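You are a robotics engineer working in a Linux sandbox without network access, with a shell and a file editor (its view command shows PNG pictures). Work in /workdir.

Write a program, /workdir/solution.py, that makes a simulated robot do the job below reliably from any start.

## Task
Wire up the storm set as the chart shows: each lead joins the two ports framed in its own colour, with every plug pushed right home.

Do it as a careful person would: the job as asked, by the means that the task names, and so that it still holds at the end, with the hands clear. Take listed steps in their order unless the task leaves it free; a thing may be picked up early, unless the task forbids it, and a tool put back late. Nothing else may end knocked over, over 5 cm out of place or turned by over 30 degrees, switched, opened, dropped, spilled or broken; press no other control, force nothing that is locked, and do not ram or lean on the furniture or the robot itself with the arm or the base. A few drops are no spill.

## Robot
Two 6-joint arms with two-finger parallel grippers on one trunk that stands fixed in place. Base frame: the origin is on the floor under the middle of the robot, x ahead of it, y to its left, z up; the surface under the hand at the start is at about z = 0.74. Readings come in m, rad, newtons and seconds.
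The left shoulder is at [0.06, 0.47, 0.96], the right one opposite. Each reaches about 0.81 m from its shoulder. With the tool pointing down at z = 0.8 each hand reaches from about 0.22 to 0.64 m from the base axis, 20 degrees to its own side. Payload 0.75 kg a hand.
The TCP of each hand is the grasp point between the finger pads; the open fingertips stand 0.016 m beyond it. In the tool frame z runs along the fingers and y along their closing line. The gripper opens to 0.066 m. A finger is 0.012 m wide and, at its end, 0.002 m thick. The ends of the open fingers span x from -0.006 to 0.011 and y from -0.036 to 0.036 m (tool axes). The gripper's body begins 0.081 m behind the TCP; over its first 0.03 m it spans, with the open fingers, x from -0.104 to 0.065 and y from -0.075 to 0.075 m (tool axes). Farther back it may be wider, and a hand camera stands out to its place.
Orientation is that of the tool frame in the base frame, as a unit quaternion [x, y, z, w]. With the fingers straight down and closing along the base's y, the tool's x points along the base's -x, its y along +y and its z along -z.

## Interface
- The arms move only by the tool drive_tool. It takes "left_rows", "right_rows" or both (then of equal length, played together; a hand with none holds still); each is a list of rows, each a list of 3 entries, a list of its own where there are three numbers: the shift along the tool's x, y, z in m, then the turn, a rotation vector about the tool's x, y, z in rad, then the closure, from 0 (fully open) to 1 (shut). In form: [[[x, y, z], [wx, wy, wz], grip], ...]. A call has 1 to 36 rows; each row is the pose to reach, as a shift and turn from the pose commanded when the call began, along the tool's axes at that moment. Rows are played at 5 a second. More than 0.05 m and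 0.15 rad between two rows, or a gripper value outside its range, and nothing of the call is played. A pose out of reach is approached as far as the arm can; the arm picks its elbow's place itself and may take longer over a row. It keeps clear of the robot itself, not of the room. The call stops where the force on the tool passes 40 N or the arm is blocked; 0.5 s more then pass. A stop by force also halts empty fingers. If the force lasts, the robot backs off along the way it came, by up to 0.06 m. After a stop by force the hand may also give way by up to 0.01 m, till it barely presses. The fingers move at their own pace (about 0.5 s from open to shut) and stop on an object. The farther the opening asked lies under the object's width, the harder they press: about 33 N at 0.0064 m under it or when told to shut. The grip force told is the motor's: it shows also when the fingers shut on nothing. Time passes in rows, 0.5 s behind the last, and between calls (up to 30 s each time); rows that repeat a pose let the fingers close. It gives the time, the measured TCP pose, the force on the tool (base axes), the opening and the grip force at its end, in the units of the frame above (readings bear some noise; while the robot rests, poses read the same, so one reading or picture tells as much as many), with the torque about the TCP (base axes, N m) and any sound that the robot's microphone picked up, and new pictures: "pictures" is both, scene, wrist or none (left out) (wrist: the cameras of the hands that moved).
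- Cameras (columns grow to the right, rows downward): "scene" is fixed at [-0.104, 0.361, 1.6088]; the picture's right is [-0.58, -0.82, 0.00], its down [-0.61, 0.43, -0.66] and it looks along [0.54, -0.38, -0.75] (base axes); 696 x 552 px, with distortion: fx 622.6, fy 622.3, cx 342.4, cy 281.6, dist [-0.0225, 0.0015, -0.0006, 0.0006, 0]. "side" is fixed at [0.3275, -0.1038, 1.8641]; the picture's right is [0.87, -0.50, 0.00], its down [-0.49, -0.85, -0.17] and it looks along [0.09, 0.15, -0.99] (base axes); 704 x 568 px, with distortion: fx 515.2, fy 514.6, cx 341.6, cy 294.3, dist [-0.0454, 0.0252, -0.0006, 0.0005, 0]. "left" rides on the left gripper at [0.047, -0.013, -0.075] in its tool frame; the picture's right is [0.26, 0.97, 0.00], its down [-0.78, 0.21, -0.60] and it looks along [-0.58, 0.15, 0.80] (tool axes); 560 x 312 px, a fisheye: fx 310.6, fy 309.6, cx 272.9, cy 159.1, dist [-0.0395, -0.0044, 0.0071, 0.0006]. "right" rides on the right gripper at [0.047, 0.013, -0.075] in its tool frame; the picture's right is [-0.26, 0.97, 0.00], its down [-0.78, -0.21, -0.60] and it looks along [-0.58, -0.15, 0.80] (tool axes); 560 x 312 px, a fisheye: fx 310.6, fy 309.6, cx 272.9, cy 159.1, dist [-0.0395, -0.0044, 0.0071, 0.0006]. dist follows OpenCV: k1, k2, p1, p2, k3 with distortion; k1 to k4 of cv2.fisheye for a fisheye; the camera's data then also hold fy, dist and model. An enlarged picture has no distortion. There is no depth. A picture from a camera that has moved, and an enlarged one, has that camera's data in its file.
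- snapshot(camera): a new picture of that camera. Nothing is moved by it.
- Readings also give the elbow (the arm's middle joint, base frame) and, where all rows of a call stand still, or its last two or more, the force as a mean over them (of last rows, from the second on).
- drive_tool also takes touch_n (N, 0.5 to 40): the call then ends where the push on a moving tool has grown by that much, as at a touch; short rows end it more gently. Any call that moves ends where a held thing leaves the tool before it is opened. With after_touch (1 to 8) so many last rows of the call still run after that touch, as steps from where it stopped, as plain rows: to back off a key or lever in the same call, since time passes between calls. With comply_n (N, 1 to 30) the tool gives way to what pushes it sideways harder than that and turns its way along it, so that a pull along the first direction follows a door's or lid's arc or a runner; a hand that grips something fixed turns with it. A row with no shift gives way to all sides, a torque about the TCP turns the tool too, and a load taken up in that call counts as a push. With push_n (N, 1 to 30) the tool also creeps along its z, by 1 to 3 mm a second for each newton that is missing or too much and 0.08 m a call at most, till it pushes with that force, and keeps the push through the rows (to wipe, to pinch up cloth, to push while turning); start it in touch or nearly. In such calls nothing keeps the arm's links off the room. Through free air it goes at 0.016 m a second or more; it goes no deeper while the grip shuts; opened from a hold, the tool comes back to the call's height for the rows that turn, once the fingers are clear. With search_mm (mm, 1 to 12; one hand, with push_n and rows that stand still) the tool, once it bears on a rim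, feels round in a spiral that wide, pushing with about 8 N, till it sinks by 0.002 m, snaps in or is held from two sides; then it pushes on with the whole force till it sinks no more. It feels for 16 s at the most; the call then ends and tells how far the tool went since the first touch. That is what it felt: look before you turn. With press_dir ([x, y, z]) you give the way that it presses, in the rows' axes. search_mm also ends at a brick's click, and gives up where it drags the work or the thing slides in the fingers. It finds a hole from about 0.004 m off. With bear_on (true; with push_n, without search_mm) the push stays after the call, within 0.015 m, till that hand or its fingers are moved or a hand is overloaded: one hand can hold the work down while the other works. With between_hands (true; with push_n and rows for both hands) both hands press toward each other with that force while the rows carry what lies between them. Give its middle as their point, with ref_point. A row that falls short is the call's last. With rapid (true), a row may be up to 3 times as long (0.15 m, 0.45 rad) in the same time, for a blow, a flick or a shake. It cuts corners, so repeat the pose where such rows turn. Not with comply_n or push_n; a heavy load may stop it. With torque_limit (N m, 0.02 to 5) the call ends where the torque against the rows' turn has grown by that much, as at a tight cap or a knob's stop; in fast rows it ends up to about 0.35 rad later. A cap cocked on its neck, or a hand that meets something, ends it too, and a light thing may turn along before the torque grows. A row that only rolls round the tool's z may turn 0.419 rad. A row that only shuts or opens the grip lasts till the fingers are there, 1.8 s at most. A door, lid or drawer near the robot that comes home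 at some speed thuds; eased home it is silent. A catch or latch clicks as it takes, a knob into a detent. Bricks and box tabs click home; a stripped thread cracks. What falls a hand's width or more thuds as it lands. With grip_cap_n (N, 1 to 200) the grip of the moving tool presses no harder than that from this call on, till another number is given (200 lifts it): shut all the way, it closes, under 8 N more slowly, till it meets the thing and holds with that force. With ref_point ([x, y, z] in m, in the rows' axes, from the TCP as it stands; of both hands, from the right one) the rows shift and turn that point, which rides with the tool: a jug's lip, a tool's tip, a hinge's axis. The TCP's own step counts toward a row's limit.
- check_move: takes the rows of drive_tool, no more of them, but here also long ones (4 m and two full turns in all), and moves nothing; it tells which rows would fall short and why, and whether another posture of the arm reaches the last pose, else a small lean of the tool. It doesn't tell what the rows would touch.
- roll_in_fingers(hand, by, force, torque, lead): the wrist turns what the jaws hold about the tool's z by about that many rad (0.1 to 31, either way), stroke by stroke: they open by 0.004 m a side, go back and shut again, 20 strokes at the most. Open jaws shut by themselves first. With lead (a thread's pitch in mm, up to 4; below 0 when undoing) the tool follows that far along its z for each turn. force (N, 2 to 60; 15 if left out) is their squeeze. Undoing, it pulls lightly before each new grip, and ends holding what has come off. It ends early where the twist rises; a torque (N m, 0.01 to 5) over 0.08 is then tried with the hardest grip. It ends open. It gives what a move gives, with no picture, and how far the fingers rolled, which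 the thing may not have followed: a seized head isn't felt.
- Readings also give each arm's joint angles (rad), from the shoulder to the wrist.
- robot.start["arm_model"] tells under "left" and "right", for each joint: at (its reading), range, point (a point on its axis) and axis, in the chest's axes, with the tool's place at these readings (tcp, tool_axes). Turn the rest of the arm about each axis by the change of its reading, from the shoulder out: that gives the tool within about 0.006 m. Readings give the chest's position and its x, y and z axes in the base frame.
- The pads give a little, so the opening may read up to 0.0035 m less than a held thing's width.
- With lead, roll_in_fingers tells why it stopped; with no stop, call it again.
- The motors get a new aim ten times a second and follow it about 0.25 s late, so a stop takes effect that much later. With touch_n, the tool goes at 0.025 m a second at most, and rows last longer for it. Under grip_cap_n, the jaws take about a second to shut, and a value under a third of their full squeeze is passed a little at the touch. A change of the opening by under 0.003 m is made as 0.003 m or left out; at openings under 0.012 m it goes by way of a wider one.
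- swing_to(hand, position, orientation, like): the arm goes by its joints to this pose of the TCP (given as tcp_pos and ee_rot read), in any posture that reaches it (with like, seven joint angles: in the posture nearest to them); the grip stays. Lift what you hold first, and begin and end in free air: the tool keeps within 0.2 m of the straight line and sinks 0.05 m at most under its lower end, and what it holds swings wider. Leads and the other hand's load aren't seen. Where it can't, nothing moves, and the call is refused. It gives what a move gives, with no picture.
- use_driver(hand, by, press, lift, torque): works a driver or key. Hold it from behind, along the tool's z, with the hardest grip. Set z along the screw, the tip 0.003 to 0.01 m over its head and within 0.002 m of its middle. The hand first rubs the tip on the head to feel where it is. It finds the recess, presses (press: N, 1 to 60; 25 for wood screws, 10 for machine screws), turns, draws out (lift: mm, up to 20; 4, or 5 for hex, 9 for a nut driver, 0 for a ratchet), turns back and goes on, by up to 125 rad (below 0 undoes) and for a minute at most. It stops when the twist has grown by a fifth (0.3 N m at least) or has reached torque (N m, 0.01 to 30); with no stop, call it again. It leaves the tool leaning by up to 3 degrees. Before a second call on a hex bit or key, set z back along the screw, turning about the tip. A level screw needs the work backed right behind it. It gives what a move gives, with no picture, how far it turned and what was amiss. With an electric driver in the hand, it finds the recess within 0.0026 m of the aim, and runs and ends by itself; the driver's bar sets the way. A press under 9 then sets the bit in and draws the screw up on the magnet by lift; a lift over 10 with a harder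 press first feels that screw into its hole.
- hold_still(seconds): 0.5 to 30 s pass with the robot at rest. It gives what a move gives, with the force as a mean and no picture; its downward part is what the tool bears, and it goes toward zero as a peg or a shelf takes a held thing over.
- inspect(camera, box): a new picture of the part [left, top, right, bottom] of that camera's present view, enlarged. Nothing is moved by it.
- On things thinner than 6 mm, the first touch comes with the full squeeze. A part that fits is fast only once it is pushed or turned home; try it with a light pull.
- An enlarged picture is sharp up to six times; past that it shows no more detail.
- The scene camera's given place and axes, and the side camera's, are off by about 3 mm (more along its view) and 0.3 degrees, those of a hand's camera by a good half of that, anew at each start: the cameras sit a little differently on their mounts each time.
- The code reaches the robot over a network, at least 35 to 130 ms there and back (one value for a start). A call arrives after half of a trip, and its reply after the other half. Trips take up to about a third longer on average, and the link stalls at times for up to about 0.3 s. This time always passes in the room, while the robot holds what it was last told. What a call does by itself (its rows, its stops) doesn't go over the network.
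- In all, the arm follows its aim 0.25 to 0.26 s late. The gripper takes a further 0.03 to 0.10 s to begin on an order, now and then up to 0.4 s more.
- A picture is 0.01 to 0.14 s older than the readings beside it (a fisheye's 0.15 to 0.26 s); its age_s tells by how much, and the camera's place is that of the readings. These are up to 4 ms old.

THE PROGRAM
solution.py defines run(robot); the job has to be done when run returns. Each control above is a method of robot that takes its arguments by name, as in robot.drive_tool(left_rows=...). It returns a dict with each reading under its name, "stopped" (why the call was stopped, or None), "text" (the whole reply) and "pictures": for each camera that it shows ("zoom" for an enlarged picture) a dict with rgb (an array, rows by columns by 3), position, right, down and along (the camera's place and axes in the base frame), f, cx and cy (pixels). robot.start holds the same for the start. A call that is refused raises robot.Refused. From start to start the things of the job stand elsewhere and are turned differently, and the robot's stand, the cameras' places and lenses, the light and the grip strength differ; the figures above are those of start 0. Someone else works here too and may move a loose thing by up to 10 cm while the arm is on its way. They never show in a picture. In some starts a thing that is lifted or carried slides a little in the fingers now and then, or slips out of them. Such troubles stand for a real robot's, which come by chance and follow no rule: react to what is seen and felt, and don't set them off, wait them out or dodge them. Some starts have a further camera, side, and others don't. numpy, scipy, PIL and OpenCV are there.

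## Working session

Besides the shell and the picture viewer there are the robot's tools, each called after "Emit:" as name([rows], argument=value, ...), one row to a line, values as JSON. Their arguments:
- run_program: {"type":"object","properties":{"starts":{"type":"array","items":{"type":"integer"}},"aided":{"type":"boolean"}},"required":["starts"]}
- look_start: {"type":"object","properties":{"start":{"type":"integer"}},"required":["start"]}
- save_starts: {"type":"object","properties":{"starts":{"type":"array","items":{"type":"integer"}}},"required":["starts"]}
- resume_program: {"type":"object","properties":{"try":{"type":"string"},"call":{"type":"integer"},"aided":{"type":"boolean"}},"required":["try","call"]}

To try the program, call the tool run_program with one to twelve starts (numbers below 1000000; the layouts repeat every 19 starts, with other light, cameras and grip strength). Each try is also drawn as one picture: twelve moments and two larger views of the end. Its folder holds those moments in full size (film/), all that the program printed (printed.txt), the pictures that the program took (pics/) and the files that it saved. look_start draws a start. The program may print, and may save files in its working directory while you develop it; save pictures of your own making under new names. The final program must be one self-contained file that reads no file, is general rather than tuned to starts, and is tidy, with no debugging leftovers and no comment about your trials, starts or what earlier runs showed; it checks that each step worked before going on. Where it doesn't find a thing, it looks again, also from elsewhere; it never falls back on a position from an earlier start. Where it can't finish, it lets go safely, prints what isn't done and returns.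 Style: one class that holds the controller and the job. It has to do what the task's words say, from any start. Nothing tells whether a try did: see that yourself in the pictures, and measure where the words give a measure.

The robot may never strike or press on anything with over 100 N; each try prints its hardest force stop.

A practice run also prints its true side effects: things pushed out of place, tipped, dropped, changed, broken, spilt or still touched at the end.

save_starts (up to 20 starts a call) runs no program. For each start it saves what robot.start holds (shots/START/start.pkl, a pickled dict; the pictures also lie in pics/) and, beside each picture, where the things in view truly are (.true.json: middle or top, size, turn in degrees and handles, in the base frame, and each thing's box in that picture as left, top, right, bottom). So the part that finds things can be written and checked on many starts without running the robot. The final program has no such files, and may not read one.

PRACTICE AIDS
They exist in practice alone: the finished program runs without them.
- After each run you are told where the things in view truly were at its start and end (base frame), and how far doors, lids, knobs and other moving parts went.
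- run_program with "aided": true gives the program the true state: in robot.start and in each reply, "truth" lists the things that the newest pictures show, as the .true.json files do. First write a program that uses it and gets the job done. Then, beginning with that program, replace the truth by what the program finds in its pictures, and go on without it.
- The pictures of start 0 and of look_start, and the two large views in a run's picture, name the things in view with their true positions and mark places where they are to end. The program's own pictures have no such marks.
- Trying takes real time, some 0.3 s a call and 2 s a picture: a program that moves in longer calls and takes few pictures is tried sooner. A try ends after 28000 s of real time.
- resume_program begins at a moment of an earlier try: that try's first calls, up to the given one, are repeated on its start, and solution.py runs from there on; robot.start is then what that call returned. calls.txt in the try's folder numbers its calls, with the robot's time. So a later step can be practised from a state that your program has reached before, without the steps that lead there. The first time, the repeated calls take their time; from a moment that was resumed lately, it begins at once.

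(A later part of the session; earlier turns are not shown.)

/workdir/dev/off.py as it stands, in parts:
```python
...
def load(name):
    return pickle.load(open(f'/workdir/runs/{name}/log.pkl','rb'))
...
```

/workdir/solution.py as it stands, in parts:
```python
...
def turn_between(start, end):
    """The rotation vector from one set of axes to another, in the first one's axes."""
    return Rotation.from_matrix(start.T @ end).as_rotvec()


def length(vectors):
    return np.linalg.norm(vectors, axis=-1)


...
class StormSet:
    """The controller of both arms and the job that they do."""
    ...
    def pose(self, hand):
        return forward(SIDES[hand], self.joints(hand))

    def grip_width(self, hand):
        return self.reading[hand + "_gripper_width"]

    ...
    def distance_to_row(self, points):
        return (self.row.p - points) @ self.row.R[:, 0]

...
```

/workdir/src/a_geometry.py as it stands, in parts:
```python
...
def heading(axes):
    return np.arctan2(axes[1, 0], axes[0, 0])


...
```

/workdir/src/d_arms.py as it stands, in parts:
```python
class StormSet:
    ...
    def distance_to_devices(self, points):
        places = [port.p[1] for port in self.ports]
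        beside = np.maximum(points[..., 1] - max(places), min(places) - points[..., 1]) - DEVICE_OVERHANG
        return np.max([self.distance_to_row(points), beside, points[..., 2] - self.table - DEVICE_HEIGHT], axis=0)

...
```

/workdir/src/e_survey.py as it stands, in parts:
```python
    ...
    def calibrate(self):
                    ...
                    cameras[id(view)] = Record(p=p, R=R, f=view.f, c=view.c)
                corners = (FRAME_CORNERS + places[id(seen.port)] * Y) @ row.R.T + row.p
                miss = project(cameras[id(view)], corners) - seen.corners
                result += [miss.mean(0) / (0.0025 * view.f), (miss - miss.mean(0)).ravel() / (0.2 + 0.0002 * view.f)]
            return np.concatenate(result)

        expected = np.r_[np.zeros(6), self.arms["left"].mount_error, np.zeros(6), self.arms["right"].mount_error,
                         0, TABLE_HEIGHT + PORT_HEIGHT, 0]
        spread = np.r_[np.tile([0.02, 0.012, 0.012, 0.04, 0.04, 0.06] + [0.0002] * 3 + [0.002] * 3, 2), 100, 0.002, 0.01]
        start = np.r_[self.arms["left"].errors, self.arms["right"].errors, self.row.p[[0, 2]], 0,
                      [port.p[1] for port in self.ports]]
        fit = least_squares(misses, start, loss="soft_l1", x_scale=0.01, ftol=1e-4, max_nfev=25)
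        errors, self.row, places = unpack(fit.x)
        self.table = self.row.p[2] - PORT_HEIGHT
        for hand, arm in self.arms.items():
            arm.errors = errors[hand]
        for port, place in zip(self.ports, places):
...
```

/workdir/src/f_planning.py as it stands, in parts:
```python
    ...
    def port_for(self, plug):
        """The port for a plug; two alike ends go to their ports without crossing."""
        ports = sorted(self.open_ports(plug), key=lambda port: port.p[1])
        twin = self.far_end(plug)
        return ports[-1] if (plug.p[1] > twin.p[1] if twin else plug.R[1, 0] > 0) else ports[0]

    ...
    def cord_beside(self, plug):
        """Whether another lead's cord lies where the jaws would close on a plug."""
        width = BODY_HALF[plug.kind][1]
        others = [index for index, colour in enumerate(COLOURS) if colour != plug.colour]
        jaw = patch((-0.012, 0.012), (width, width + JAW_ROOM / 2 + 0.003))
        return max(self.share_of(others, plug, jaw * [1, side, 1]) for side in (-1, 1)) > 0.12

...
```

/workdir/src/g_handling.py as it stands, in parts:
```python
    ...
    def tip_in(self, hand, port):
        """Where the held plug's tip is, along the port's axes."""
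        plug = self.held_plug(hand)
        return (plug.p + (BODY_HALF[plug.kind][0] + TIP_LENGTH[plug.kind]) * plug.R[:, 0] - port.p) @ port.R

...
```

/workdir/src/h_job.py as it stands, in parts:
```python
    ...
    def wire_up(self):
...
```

```bash
cd /workdir; sed -i 's/+ \[0.0002\] \* 3 + \[0.002\] \* 3, 2), 100, 0.002, 0.01\]/+ [5e-5] * 3 + [0.002] * 3, 2), 100, 0.002, 0.01]/' src/e_survey.py
cat > dev/harness.py <<'EOF'


import pickle, time, traceback, copy
np.set_printoptions(precision=4, suppress=True, linewidth=200)
class Tap:
    def __init__(s, robot): s._r=robot; s.start=robot.start; s.Refused=robot.Refused; s.log=[]; s.real=0; s.job=None
    def __getattr__(s, name):
        def call(**k):
            t=time.time(); o=getattr(s._r,name)(**k); s.real+=time.time()-t
            s.log.append(dict(call=(name,k),**{a:b for a,b in o.items() if a!='pictures'}))
            if o.get('stopped'): note('      STOP',o['stopped'][:150])
            if o.get('heard') and o['heard']!='snap': note('      HEARD',o['heard'])
            return o
        return call
VIEWS=[]; NOTES=open('notes.txt','w'); TAP=[]
def note(*a): print('%3d'%len(TAP[0].log),*a,file=NOTES,flush=True)
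mm=lambda v:'['+' '.join('%.1f'%(1e3*a) for a in np.atleast_1d(v))+']'
dg=lambda v:'['+' '.join('%.1f'%np.degrees(a) for a in np.atleast_1d(v))+']'
nm=lambda p:p.colour[0]+p.kind[0]
_fit=fit_plug
def fit_plug(view,plug,spread,span,trials=(),held=False):
    r=_fit(view,plug,spread,span,trials,held)
    if view.target:
        view.fit=dict(plug=copy.copy(plug),spread=spread,span=span,trials=trials,held=held,result=r)
        if not held: note('    fit',view.tag,'None' if r is None else mm(plug.R.T@(r.p-plug.p))+dg(turn_between(plug.R,r.R))+' q%.2f z%.1f'%(r.quality,r.p[2]*1e3))
    return r
class Dev(StormSet):
    def look(s,*a,**k):
        v=StormSet.look(s,*a,**k); v.call=len(s.robot.log); v.truth=s.robot.log[-1].get('truth'); v.tag=traceback.extract_stack()[-2].name; v.target=a[1:]; v.tool=s.pose(v.hand); VIEWS.append(v); return v
    def start_map(s,views):
        note('row',s.row.p,'yaw %.2f'%np.degrees(s.row.R[1,0]),' '.join('%s%.0f'%(nm(p),p.p[1]*1e3) for p in sorted(s.ports,key=lambda p:-p.p[1])))
        for h,a in s.arms.items(): note('   ',h,dg(a.errors[:6]),mm(a.errors[6:9]))
        StormSet.start_map(s,views); note('plugs',len(s.plugs))
    def sweep(s,*a): note('sweep',[nm(p) for p in s.plugs]); return StormSet.sweep(s,*a)
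    def handle(s,plug):
        note('HANDLE',nm(plug),'t%.0f d%.0f y%.0f yaw%.0f port%.0f'%(s.reading['time_s'],s.distance_to_devices(plug.p)*1e3,plug.p[1]*1e3,np.degrees(heading(plug.R)),s.port_for(plug).p[1]*1e3),'CORD' if s.cord_beside(plug) else '')
        return StormSet.handle(s,plug)
    def take(s,plug,g):
        note('  take %s t%.0f r%.0f b%d l%.0f c%.2f'%(g.hand,np.degrees(g.tilt),np.degrees(g.roll),g.backwards,g.lift*1e3,getattr(g,'cost',0)))
        try: StormSet.take(s,plug,g)
        finally:
            l=s.arms[g.hand].load; note('    width',mm(s.grip_width(g.hand)),'F',s.reading[g.hand+'_contact_force'],'want grip',mm(l.grip.p) if l else None)
    def move(s,hand,p,R,**k):
        StormSet.move(s,hand,p,R,**k); s.miss=R.T@(s.pose(hand)[0]-p)
    def set_fingers(s,hand,o):
        if o==0: note('    at grasp, tool miss',mm(s.miss),'F',s.reading[hand+'_contact_force'])
        StormSet.set_fingers(s,hand,o)
    def measure_grip(s,hand,view):
        r=StormSet.measure_grip(s,hand,view); g=s.arms[hand].load.grip; f=view.fit['result']
        note('    grip',r,mm(g.p),'tilt %.1f yaw %.1f roll %.1f'%tuple(np.degrees([np.arctan2(g.R[2,0],-g.R[0,0]),g.R[1,0],g.R[1,2]])),'q%.2f'%f.quality if f else '','w',mm(s.grip_width(hand))); return r
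    def sight(s,hand,port):
        r=StormSet.sight(s,hand,port); note('    port moved',mm(r.p-port.p),dg(turn_between(port.R,r.R)),'tip',mm(s.tip_in(hand,r))); return r
    def steer(s,hand,port,depth,roll,aside=np.zeros(3),**k):
        StormSet.steer(s,hand,port,depth,roll,aside,**k)
        note('      steer %.1f r%.0f'%(depth*1e3,np.degrees(roll)),'ff%.1f'%length(k['force']) if 'force' in k else '','tip',mm(s.tip_in(hand,port)),'F',s.reading[hand+'_contact_force'],s.reading.get('heard') or '')
    def lay_down(s,hand,spot):
        note('  lay at d%.0f y%.0f yaw%.0f c%.2f'%(s.distance_to_row(spot.p)*1e3,spot.p[1]*1e3,np.degrees(heading(spot.R)),spot.cost)); StormSet.lay_down(s,hand,spot)
    def shortfall(s,hand,port):
        r=StormSet.shortfall(s,hand,port); note('  SHORT',nm(port),None if r is None else mm(r)); return r
    def recover(s):
        import sys; note('SETBACK',str(sys.exc_info()[1])[:200],[f.name for f in traceback.extract_tb(sys.exc_info()[2])][1:]); StormSet.recover(s)
def state(job): return {k:v for k,v in vars(job).items() if k!='robot'}
def dump(job,tap,t0):
    pickle.dump(dict(log=tap.log,views=VIEWS,state=state(job),start=tap.start),open('log.pkl','wb'))
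    note('real %.0f robot-calls %.0f cpu %.0f calls %d pics %d'%(time.time()-t0,tap.real,time.process_time(),len(tap.log),len(VIEWS)))
def run(robot):
    t0=time.time(); tap=Tap(robot); TAP.append(tap); job=Dev(tap)
    try:
        job.wire_up()
        print('filled',sum(p.filled for p in job.ports))
    finally: dump(job,tap,t0)
EOF
cat > build.sh <<'EOF'
#!/bin/bash
cd /workdir; cat src/*.py dev/harness.py > solution.py; python3 -c "
import ast; ast.parse(open('solution.py').read())"; python3 -m pyflakes solution.py 2>/dev/null | head; wc -l solution.py
EOF
chmod +x build.sh; ./build.sh
```

```text
1357 solution.py
```

Emit:
run_program(starts=[0,1,5,8], aided=true)

```text
start 0: the program ran to its end; ended at 687 s after 526 calls; force stops 0; side effects: none; picture: runs/012_start0/film.png
truly, at the start (base frame, m): yellow lead middle [0.476, 0.256, 0.743]; yellow round plug middle [0.474, 0.404, 0.747], turned 1.0 degrees; yellow round plug middle [0.478, 0.108, 0.747], turned -179.0 degrees; red lead middle [0.326, 0.181, 0.743]; red round plug middle [0.343, 0.328, 0.747], turned -6.0 degrees; red round plug middle [0.31, 0.033, 0.747], turned 174.0 degrees; white lead middle [0.47, -0.193, 0.744]; white flat plug middle [0.428, -0.022, 0.747], turned 10.0 degrees; white round plug middle [0.497, -0.367, 0.747], turned 180.0 degrees; blue lead middle [0.467, -0.168, 0.743]; blue flat plug middle [0.494, 0.016, 0.747], turned -5.0 degrees; blue round plug middle [0.443, -0.352, 0.747], turned 178.0 degrees; green lead middle [0.356, -0.196, 0.743]; green flat plug middle [0.354, 0.007, 0.747], turned 0.0 degrees; green round plug middle [0.357, -0.399, 0.747], turned -180.0 degrees
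truly, at the end (base frame, m): yellow lead middle [0.433, 0.353, 0.77]; yellow round plug middle [0.511, 0.415, 0.78], turned -90.0 degrees; yellow round plug middle [0.511, 0.302, 0.78], turned -90.0 degrees; red lead middle [0.43, 0.195, 0.767]; red round plug middle [0.51, 0.248, 0.78], turned -90.0 degrees; red round plug middle [0.51, 0.155, 0.779], turned -92.0 degrees; white lead middle [0.463, 0.047, 0.745]; white flat plug middle [0.431, 0.149, 0.751], turned 74.0 degrees; white round plug middle [0.428, -0.103, 0.747], turned -142.0 degrees; blue lead middle [0.438, -0.084, 0.76]; blue flat plug middle [0.51, 0.045, 0.78], turned -90.0 degrees; blue round plug middle [0.511, -0.215, 0.78], turned -91.0 degrees; green lead middle [0.448, -0.165, 0.772]; green flat plug middle [0.51, -0.006, 0.78], turned -90.0 degrees; green round plug middle [0.51, -0.324, 0.78], turned -92.0 degrees
Setback: the white plug is not where it was seen
filled 9

start 1: the program ran to its end; ended at 654 s after 460 calls; force stops 2, the hardest at 40 N; side effects: none; picture: runs/012_start1/film.png
truly, at the start (base frame, m): yellow lead middle [0.422, 0.192, 0.743]; yellow round plug middle [0.43, 0.34, 0.747], turned -3.0 degrees; yellow round plug middle [0.415, 0.044, 0.747], turned 177.0 degrees; red lead middle [0.296, 0.156, 0.743]; red round plug middle [0.319, 0.303, 0.747], turned -9.0 degrees; red round plug middle [0.272, 0.01, 0.747], turned 171.0 degrees; white lead middle [0.431, -0.242, 0.743]; white flat plug middle [0.433, -0.067, 0.747], turned -1.0 degrees; white round plug middle [0.43, -0.418, 0.747], turned 179.0 degrees; blue lead middle [0.378, -0.193, 0.744]; blue flat plug middle [0.358, -0.01, 0.747], turned 9.0 degrees;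 blue round plug middle [0.444, -0.353, 0.747], turned -135.0 degrees; green lead middle [0.355, -0.3, 0.744]; green flat plug middle [0.311, -0.104, 0.747], turned 17.0 degrees; green round plug middle [0.379, -0.501, 0.747], turned -170.0 degrees; wiring chart middle [0.706, -0.059, 0.928], turned -79.0 degrees
truly, at the end (base frame, m): yellow lead middle [0.382, 0.3, 0.771]; yellow round plug middle [0.461, 0.365, 0.78], turned -91.0 degrees; yellow round plug middle [0.46, 0.252, 0.78], turned -90.0 degrees; red lead middle [0.381, 0.142, 0.766]; red round plug middle [0.46, 0.198, 0.779], turned -91.0 degrees; red round plug middle [0.46, 0.105, 0.78], turned -89.0 degrees; white lead middle [0.391, -0.191, 0.763]; white flat plug middle [0.309, -0.105, 0.749], turned 1.0 degrees; white round plug middle [0.461, -0.16, 0.779], turned -90.0 degrees; blue lead middle [0.39, -0.139, 0.759]; blue flat plug middle [0.46, -0.006, 0.78], turned -89.0 degrees; blue round plug middle [0.461, -0.265, 0.78], turned -91.0 degrees; green lead middle [0.405, -0.214, 0.758]; green flat plug middle [0.46, -0.056, 0.78], turned -89.0 degrees; green round plug middle [0.46, -0.374, 0.78], turned -92.0 degrees
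Setback: stopped in row 4 (right hand): the force on the tool passed its limit at 40 N (the readings are from after the stop); the commanded pose is now the measured one
Setback: stopped in row 4 (right hand): the force on the tool passed its limit at 40 N (the readings are from after the stop); the commanded pose is now the measured one
filled 9

start 5: the program ran to its end; ended at 706 s after 540 calls; force stops 0; side effects: none; picture: runs/012_start5/film.png
truly, at the start (base frame, m): yellow lead middle [0.328, 0.163, 0.743]; yellow round plug middle [0.329, 0.311, 0.747], turned 0.0 degrees; yellow round plug middle [0.327, 0.015, 0.747], turned 180.0 degrees; red lead middle [0.25, 0.117, 0.743]; red round plug middle [0.248, 0.265, 0.747], turned 1.0 degrees; red round plug middle [0.252, -0.032, 0.747], turned -179.0 degrees; white lead middle [0.358, -0.336, 0.743]; white flat plug middle [0.371, -0.161, 0.747], turned -4.0 degrees; white round plug middle [0.345, -0.511, 0.747], turned 176.0 degrees; blue lead middle [0.279, -0.318, 0.743]; blue flat plug middle [0.283, -0.13, 0.747], turned -1.0 degrees; blue round plug middle [0.275, -0.506, 0.747], turned 179.0 degrees; green lead middle [0.224, -0.25, 0.743]; green flat plug middle [0.217, -0.047, 0.747], turned 2.0 degrees; green round plug middle [0.231, -0.453, 0.747], turned -178.0 degrees; wiring chart middle [0.68, -0.05, 0.928], turned -94.0 degrees
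truly, at the end (base frame, m): yellow lead middle [0.333, 0.201, 0.77]; yellow round plug middle [0.411, 0.265, 0.78], turned -90.0 degrees; yellow round plug middle [0.411, 0.152, 0.78], turned -90.0 degrees; red lead middle [0.331, 0.043, 0.769]; red round plug middle [0.411, 0.098, 0.78], turned -89.0 degrees; red round plug middle [0.411, 0.005, 0.78], turned -90.0 degrees; white lead middle [0.297, -0.1, 0.758]; white flat plug middle [0.41, -0.055, 0.78], turned -90.0 degrees; white round plug middle [0.336, -0.185, 0.747], turned -90.0 degrees; blue lead middle [0.307, -0.246, 0.751]; blue flat plug middle [0.321, -0.072, 0.747], turned -27.0 degrees; blue round plug middle [0.41, -0.364, 0.779], turned -93.0 degrees; green lead middle [0.352, -0.316, 0.771]; green flat plug middle [0.41, -0.155, 0.78], turned -89.0 degrees; green round plug middle [0.41, -0.474, 0.78], turned -92.0 degrees
Setback: it found no way there; nothing moved
Setback: an arm did not get where it was sent
Setback: it found no way there; nothing moved
Setback: the blue plug and its port can't be made out
filled 9

start 8: the program ran to its end; ended at 538 s after 428 calls; force stops 0; side effects: none; picture: runs/012_start8/film.png
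truly, at the start (base frame, m): yellow lead middle [0.443, 0.118, 0.743]; yellow round plug middle [0.488, 0.259, 0.747], turned -18.0 degrees; yellow round plug middle [0.399, -0.024, 0.747], turned 162.0 degrees; red lead middle [0.418, 0.225, 0.743]; red round plug middle [0.461, 0.367, 0.747], turned -17.0 degrees; red round plug middle [0.374, 0.084, 0.747], turned 163.0 degrees; white lead middle [0.466, -0.23, 0.745]; white flat plug middle [0.481, -0.057, 0.747], turned -3.0 degrees; white round plug middle [0.477, -0.4, 0.747], turned -164.0 degrees; blue lead middle [0.458, -0.317, 0.743]; blue flat plug middle [0.456, -0.131, 0.747], turned -1.0 degrees; blue round plug middle [0.463, -0.504, 0.747], turned -177.0 degrees; green lead middle [0.364, -0.274, 0.743]; green flat plug middle [0.356, -0.071, 0.747], turned 2.0 degrees; green round plug middle [0.372, -0.477, 0.747], turned -178.0 degrees
truly, at the end (base frame, m): yellow lead middle [0.433, 0.251, 0.771]; yellow round plug middle [0.511, 0.315, 0.78], turned -90.0 degrees; yellow round plug middle [0.511, 0.202, 0.78], turned -90.0 degrees; red lead middle [0.432, 0.092, 0.768]; red round plug middle [0.511, 0.148, 0.78], turned -90.0 degrees; red round plug middle [0.511, 0.055, 0.78], turned -89.0 degrees; white lead middle [0.432, -0.114, 0.766]; white flat plug middle [0.51, -0.005, 0.78], turned -90.0 degrees; white round plug middle [0.511, -0.21, 0.78], turned -89.0 degrees; blue lead middle [0.438, -0.188, 0.762]; blue flat plug middle [0.51, -0.055, 0.78], turned -90.0 degrees; blue round plug middle [0.51, -0.315, 0.78], turned -90.0 degrees; green lead middle [0.448, -0.264, 0.77]; green flat plug middle [0.51, -0.106, 0.78], turned -90.0 degrees; green round plug middle [0.511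, -0.425, 0.78], turned -90.0 degrees
filled 10
```

```bash
cd /workdir; head -120 runs/012_start8/notes.txt | cut -c1-150; tail -1 runs/012_start8/notes.txt
```

```text
  5 sweep []
 38 row [0.5385 0.     0.785 ] yaw -0.02 yr312 yr200 rr145 rr53 wf-7 bf-56 gf-106 wr-210 br-315 gr-425
 38     left [-1.5 0.2 -1.3 3.1 -1.0 1.7] [0.7 0.8 -2.3]
 38     right [-0.4 -0.4 -0.1 0.8 -3.4 0.4] [0.4 1.5 4.1]
 38 plugs 10
 40 HANDLE yr t41 d36 y258 yaw71 port312 
 40   take left t-15 r-24 b1 l0 c0.80
 42     fit take [1.2 -0.2 2.6][2.4 -1.7 1.6] q0.97 z751.6
 44     at grasp, tool miss [0.4 0.7 -3.0] F [-6.1, 1.5, 6.9]
 45     width [15.2] F [-4.5, 1.4, 9.4] want grip [3.6 -0.0 12.9]
 47     grip True [3.9 0.3 15.7] tilt 168.7 yaw -0.8 roll -2.0 q0.77 w [13.0]
 47   lay at d141 y258 yaw71 c0.64
 54 HANDLE wf t63 d42 y-57 yaw86 port-7 
 54   take right t15 r-24 b0 l0 c0.62
 56     fit take [0.3 1.3 1.1][-0.1 0.4 1.5] q0.88 z751.7
 58     at grasp, tool miss [-1.2 -0.7 -1.1] F [-6.1, -6.9, 4.2]
 59     width [18.9] F [-4.9, -4.9, 6.4] want grip [4.2 0.0 13.8]
 61     grip False [4.2 0.0 13.8] tilt 15.0 yaw 0.0 roll 0.0  w [17.0]
 61   lay at d117 y-97 yaw86 c0.61
 68 HANDLE wr t84 d40 y-425 yaw-55 port-210 
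 68   take right t30 r12 b0 l0 c0.36
 70     fit take [1.1 1.3 0.8][0.4 1.7 -0.4] q0.97 z752.6
 72     at grasp, tool miss [0.4 0.7 0.1] F [-3.0, -0.1, 2.6]
 73     width [13.0] F [-3.7, -0.8, 2.1] want grip [3.6 -0.0 13.6]
 75     grip True [3.1 -0.4 13.2] tilt 29.0 yaw 0.2 roll -2.7 q0.69 w [13.0]
 75   lay at d117 y-425 yaw-55 c0.50
 82 HANDLE br t104 d61 y-505 yaw-86 port-315 
 82   take right t42 r15 b0 l0 c0.87
 84     fit take [0.6 -0.5 2.6][0.5 -1.3 -0.9] q0.93 z751.4
 86     at grasp, tool miss [0.8 -0.7 -1.9] F [-6.0, 0.5, 6.5]
 87     width [13.0] F [-4.8, -0.8, 7.2] want grip [3.8 -0.0 14.5]
 89     grip True [2.0 -0.8 15.7] tilt 40.4 yaw -0.9 roll 1.5 q0.76 w [13.0]
 91       steer -18.0 r-15  tip [-17.2 -1.0 -1.1] F [-3.5, -1.9, 2.5] 
 92     grip True [2.9 -0.4 14.5] tilt 41.2 yaw -1.3 roll 1.8 q0.71 w [13.0]
 92     port moved [0.9 0.4 0.3] [0.1 0.1 0.3] tip [-19.5 -1.1 -1.4]
 93       steer -8.0 r-15  tip [-7.5 0.5 -0.3] F [-3.3, -1.6, 2.3] 
 94     grip True [2.6 -0.3 14.9] tilt 40.4 yaw -1.3 roll 1.3 q0.86 w [13.0]
 94     port moved [0.2 -0.1 -0.0] [0.0 -0.1 -0.0] tip [-7.2 0.8 -0.0]
 95       steer -5.0 r-15  tip [-6.7 -0.3 -0.7] F [-4.2, -2.3, 0.6] 
 96       steer -2.0 r-15  tip [-0.8 1.5 1.6] F [-4.2, -1.3, 1.4] 
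 97       steer 1.0 r-15  tip [1.6 1.1 1.2] F [-3.3, -1.1, 2.4] 
 98       steer 4.6 r-15 ff0.0 tip [3.4 0.3 0.6] F [-7.6, -2.5, 4.5] 
 99       steer 6.4 r-15 ff2.5 tip [5.7 0.2 0.3] F [-13.3, -1.1, 5.1] 
100       steer 8.7 r-15 ff5.0 tip [9.6 0.2 0.2] F [-12.4, 2.1, 2.2] snap
104     fit shortfall [-0.4 -0.2 0.5][-13.6 0.9 1.0] q0.84 z785.4
104   SHORT br [0.4]
106 HANDLE rr t134 d64 y367 yaw72 port145 
106   take left t42 r-8 b0 l0 c0.07
108     fit take [-0.8 -2.0 1.3][-1.0 -1.5 0.9] q0.94 z751.4
110     at grasp, tool miss [0.3 2.0 -1.5] F [-2.8, -2.8, 7.3]
111     width [13.0] F [-1.1, -1.5, 6.9] want grip [3.5 -0.0 14.2]
113     grip True [2.2 0.3 13.9] tilt 40.7 yaw 0.9 roll 2.2 q0.87 w [13.0]
115       steer -18.0 r0  tip [-18.2 2.9 -1.0] F [-3.5, 3.0, 1.9] 
116     grip True [2.4 0.6 13.5] tilt 40.5 yaw 1.7 roll 1.9 q0.75 w [13.0]
116     port moved [0.3 0.3 -0.0] [0.1 -0.6 0.1] tip [-18.9 3.3 -0.6]
117       steer -8.0 r0  tip [-6.8 1.8 -0.8] F [-2.8, 3.7, 2.3] 
118     grip True [2.2 0.6 14.1] tilt 40.0 yaw 1.3 roll 2.7 q0.83 w [13.0]
118     port moved [0.1 0.3 -0.1] [0.1 -0.3 -0.3] tip [-6.4 1.2 -0.8]
119       steer -5.0 r0  tip [-5.5 0.3 -1.0] F [-3.1, 4.4, 1.8] 
120       steer -2.0 r0  tip [-2.0 2.0 0.1] F [-2.9, 4.0, 1.8] 
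121       steer 1.0 r0  tip [2.0 0.4 -0.0] F [-4.8, 3.0, 1.5] 
122       steer 5.0 r0 ff0.0 tip [4.2 0.4 0.1] F [-10.9, 6.2, 4.5] 
123       steer 7.2 r0 ff2.5 tip [6.6 0.3 -0.2] F [-17.7, 5.6, 5.9] 
124       steer 9.6 r0 ff5.0 tip [10.8 0.4 -0.3] F [-17.0, -0.1, 3.6] snap
128     fit shortfall [0.5 0.2 0.1][0.4 0.2 -0.3] q0.89 z784.7
128   SHORT rr [-0.5]
130 HANDLE bf t162 d53 y-75 yaw51 port-56 
130   take right t48 r15 b0 l0 c0.82
132     fit take [2.5 1.4 1.7][0.0 -1.5 1.4] q0.93 z752.2
134     at grasp, tool miss [-0.7 0.1 -0.7] F [-4.1, -4.0, 3.2]
135     width [18.0] F [-3.0, -3.8, 7.6] want grip [4.3 -0.0 15.1]
137     grip True [5.9 -0.0 15.7] tilt 45.7 yaw -1.8 roll -0.3 q0.72 w [17.0]
139       steer -18.0 r0  tip [-16.3 -0.4 2.5] F [-3.6, -5.2, 2.1] 
140     grip True [6.0 -0.4 15.6] tilt 45.4 yaw -1.6 roll -0.1 q0.93 w [17.0]
140     port moved [0.9 1.2 0.1] [0.1 -0.6 -0.1] tip [-17.3 -1.9 2.7]
141       steer -8.0 r0  tip [-7.2 -1.1 0.8] F [-3.6, -5.8, 1.4] 
142     grip True [6.0 -0.6 15.5] tilt 45.5 yaw -1.4 roll -0.3 q0.96 w [17.0]
142     port moved [0.1 -0.1 0.1] [-0.1 -0.1 0.0] tip [-7.3 -1.1 0.8]
143       steer -5.0 r0  tip [-4.6 0.4 0.9] F [-3.9, -5.5, 1.9] 
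144       steer -2.0 r0  tip [-3.0 -0.5 -0.5] F [-4.5, -4.7, 2.1] 
145       steer 1.0 r0  tip [0.2 0.5 -1.7] F [-1.2, -2.7, 1.9] 
146       steer 4.0 r0 ff0.0 tip [1.9 -0.0 -1.1] F [-6.4, -5.3, 3.1] 
147       steer 4.9 r0 ff2.5 tip [4.0 -0.0 -1.2] F [-10.3, -1.5, 1.2] 
148       steer 7.0 r0 ff5.0 tip [7.8 0.1 -1.1] F [-15.0, 1.4, 1.8] 
149       steer 10.8 r0 ff7.5 tip [9.9 0.3 -1.1] F [-24.8, -1.4, 4.3] snap
153     fit shortfall [0.0 -0.2 -0.2][0.3 -1.6 0.1] q0.88 z784.5
153   SHORT bf [-0.0]
155 HANDLE wr t196 d116 y-428 yaw-64 port-210 
155   take right t42 r0 b0 l0 c0.08
157     fit take [-0.1 0.4 2.3][0.8 -1.6 -0.1] q0.96 z751.1
159     at grasp, tool miss [0.1 -0.8 1.0] F [-2.8, -1.2, 3.2]
160     width [13.0] F [-1.0, -0.5, 3.2] want grip [3.2 -0.0 13.8]
162     grip False [3.2 -0.0 13.8] tilt 42.0 yaw 0.0 roll 0.0  w [13.0]
162   lay at d117 y-428 yaw-64 c0.20
169 HANDLE yr t216 d126 y-47 yaw-59 port200 
169   take left t42 r-15 b0 l0 c0.94
171     fit take [1.3 -6.0 3.1][0.8 -1.3 -1.8] q0.91 z749.1
173     at grasp, tool miss [-1.6 -1.1 -1.6] F [-3.5, 5.2, 3.8]
174     width [13.0] F [-1.6, 2.6, 3.5] want grip [3.8 -0.0 14.5]
176     grip True [4.6 -0.1 15.0] tilt 41.1 yaw 1.2 roll 3.2 q0.91 w [13.0]
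178       steer -18.0 r0  tip [-18.4 -1.2 0.5] F [-2.7, 2.7, 2.5] 
179     grip True [5.0 0.1 14.4] tilt 41.5 yaw 0.9 roll 2.3 q0.94 w [13.0]
179     port moved [0.7 -0.0 0.2] [0.1 -0.5 -0.0] tip [-19.7 -1.1 0.4]
180       steer -8.0 r0  tip [-8.0 -1.3 -0.7] F [-3.1, 2.5, 1.6] 
181     grip True [4.7 0.3 14.8] tilt 40.5 yaw 0.9 roll 2.6 q0.95 w [13.0]
181     port moved [0.3 0.2 -0.1] [0.0 -0.2 -0.2] tip [-7.8 -1.4 -0.3]
182       steer -5.0 r0  tip [-5.5 -0.3 0.5] F [-4.0, 2.6, 2.8] 
183       steer -2.0 r0  tip [-2.1 0.8 -0.6] F [-3.8, 3.3, 1.7] 
184       steer 1.0 r0  tip [0.8 0.2 -0.4] F [-9.0, 4.8, 5.8] 
185       steer 4.0 r0 ff0.0 tip [2.6 0.3 -0.6] F [-13.1, 7.4, 7.3] 
186       steer 5.6 r0 ff2.5 tip [5.3 0.4 -0.4] F [-13.9, 3.7, 5.6] 
187       steer 8.3 r0 ff5.0 tip [10.1 0.5 -0.1] F [-12.2, -0.5, 1.6] snap
191     fit shortfall [0.3 0.0 0.0][-0.3 -0.4 0.1] q0.90 z785.0
191   SHORT yr [-0.3]
195 HANDLE gr t249 d152 y-478 yaw-88 port-425 
195   take right t42 r0 b0 l0 c0.43
197     fit take [-0.4 -1.5 6.1][0.6 -0.6 -0.1] q0.95 z750.6
199     at grasp, tool miss [2.1 0.8 0.5] F [0.4, 1.7, 4.0]
200     width [13.0] F [0.2, 2.2, 8.4] want grip [3.2 -0.0 13.8]
202     grip True [0.7 -1.0 13.8] tilt 39.3 yaw -2.0 roll -0.9 q0.72 w [13.0]
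428 real 1319 robot-calls 1291 cpu 30 calls 428 pics 132
```

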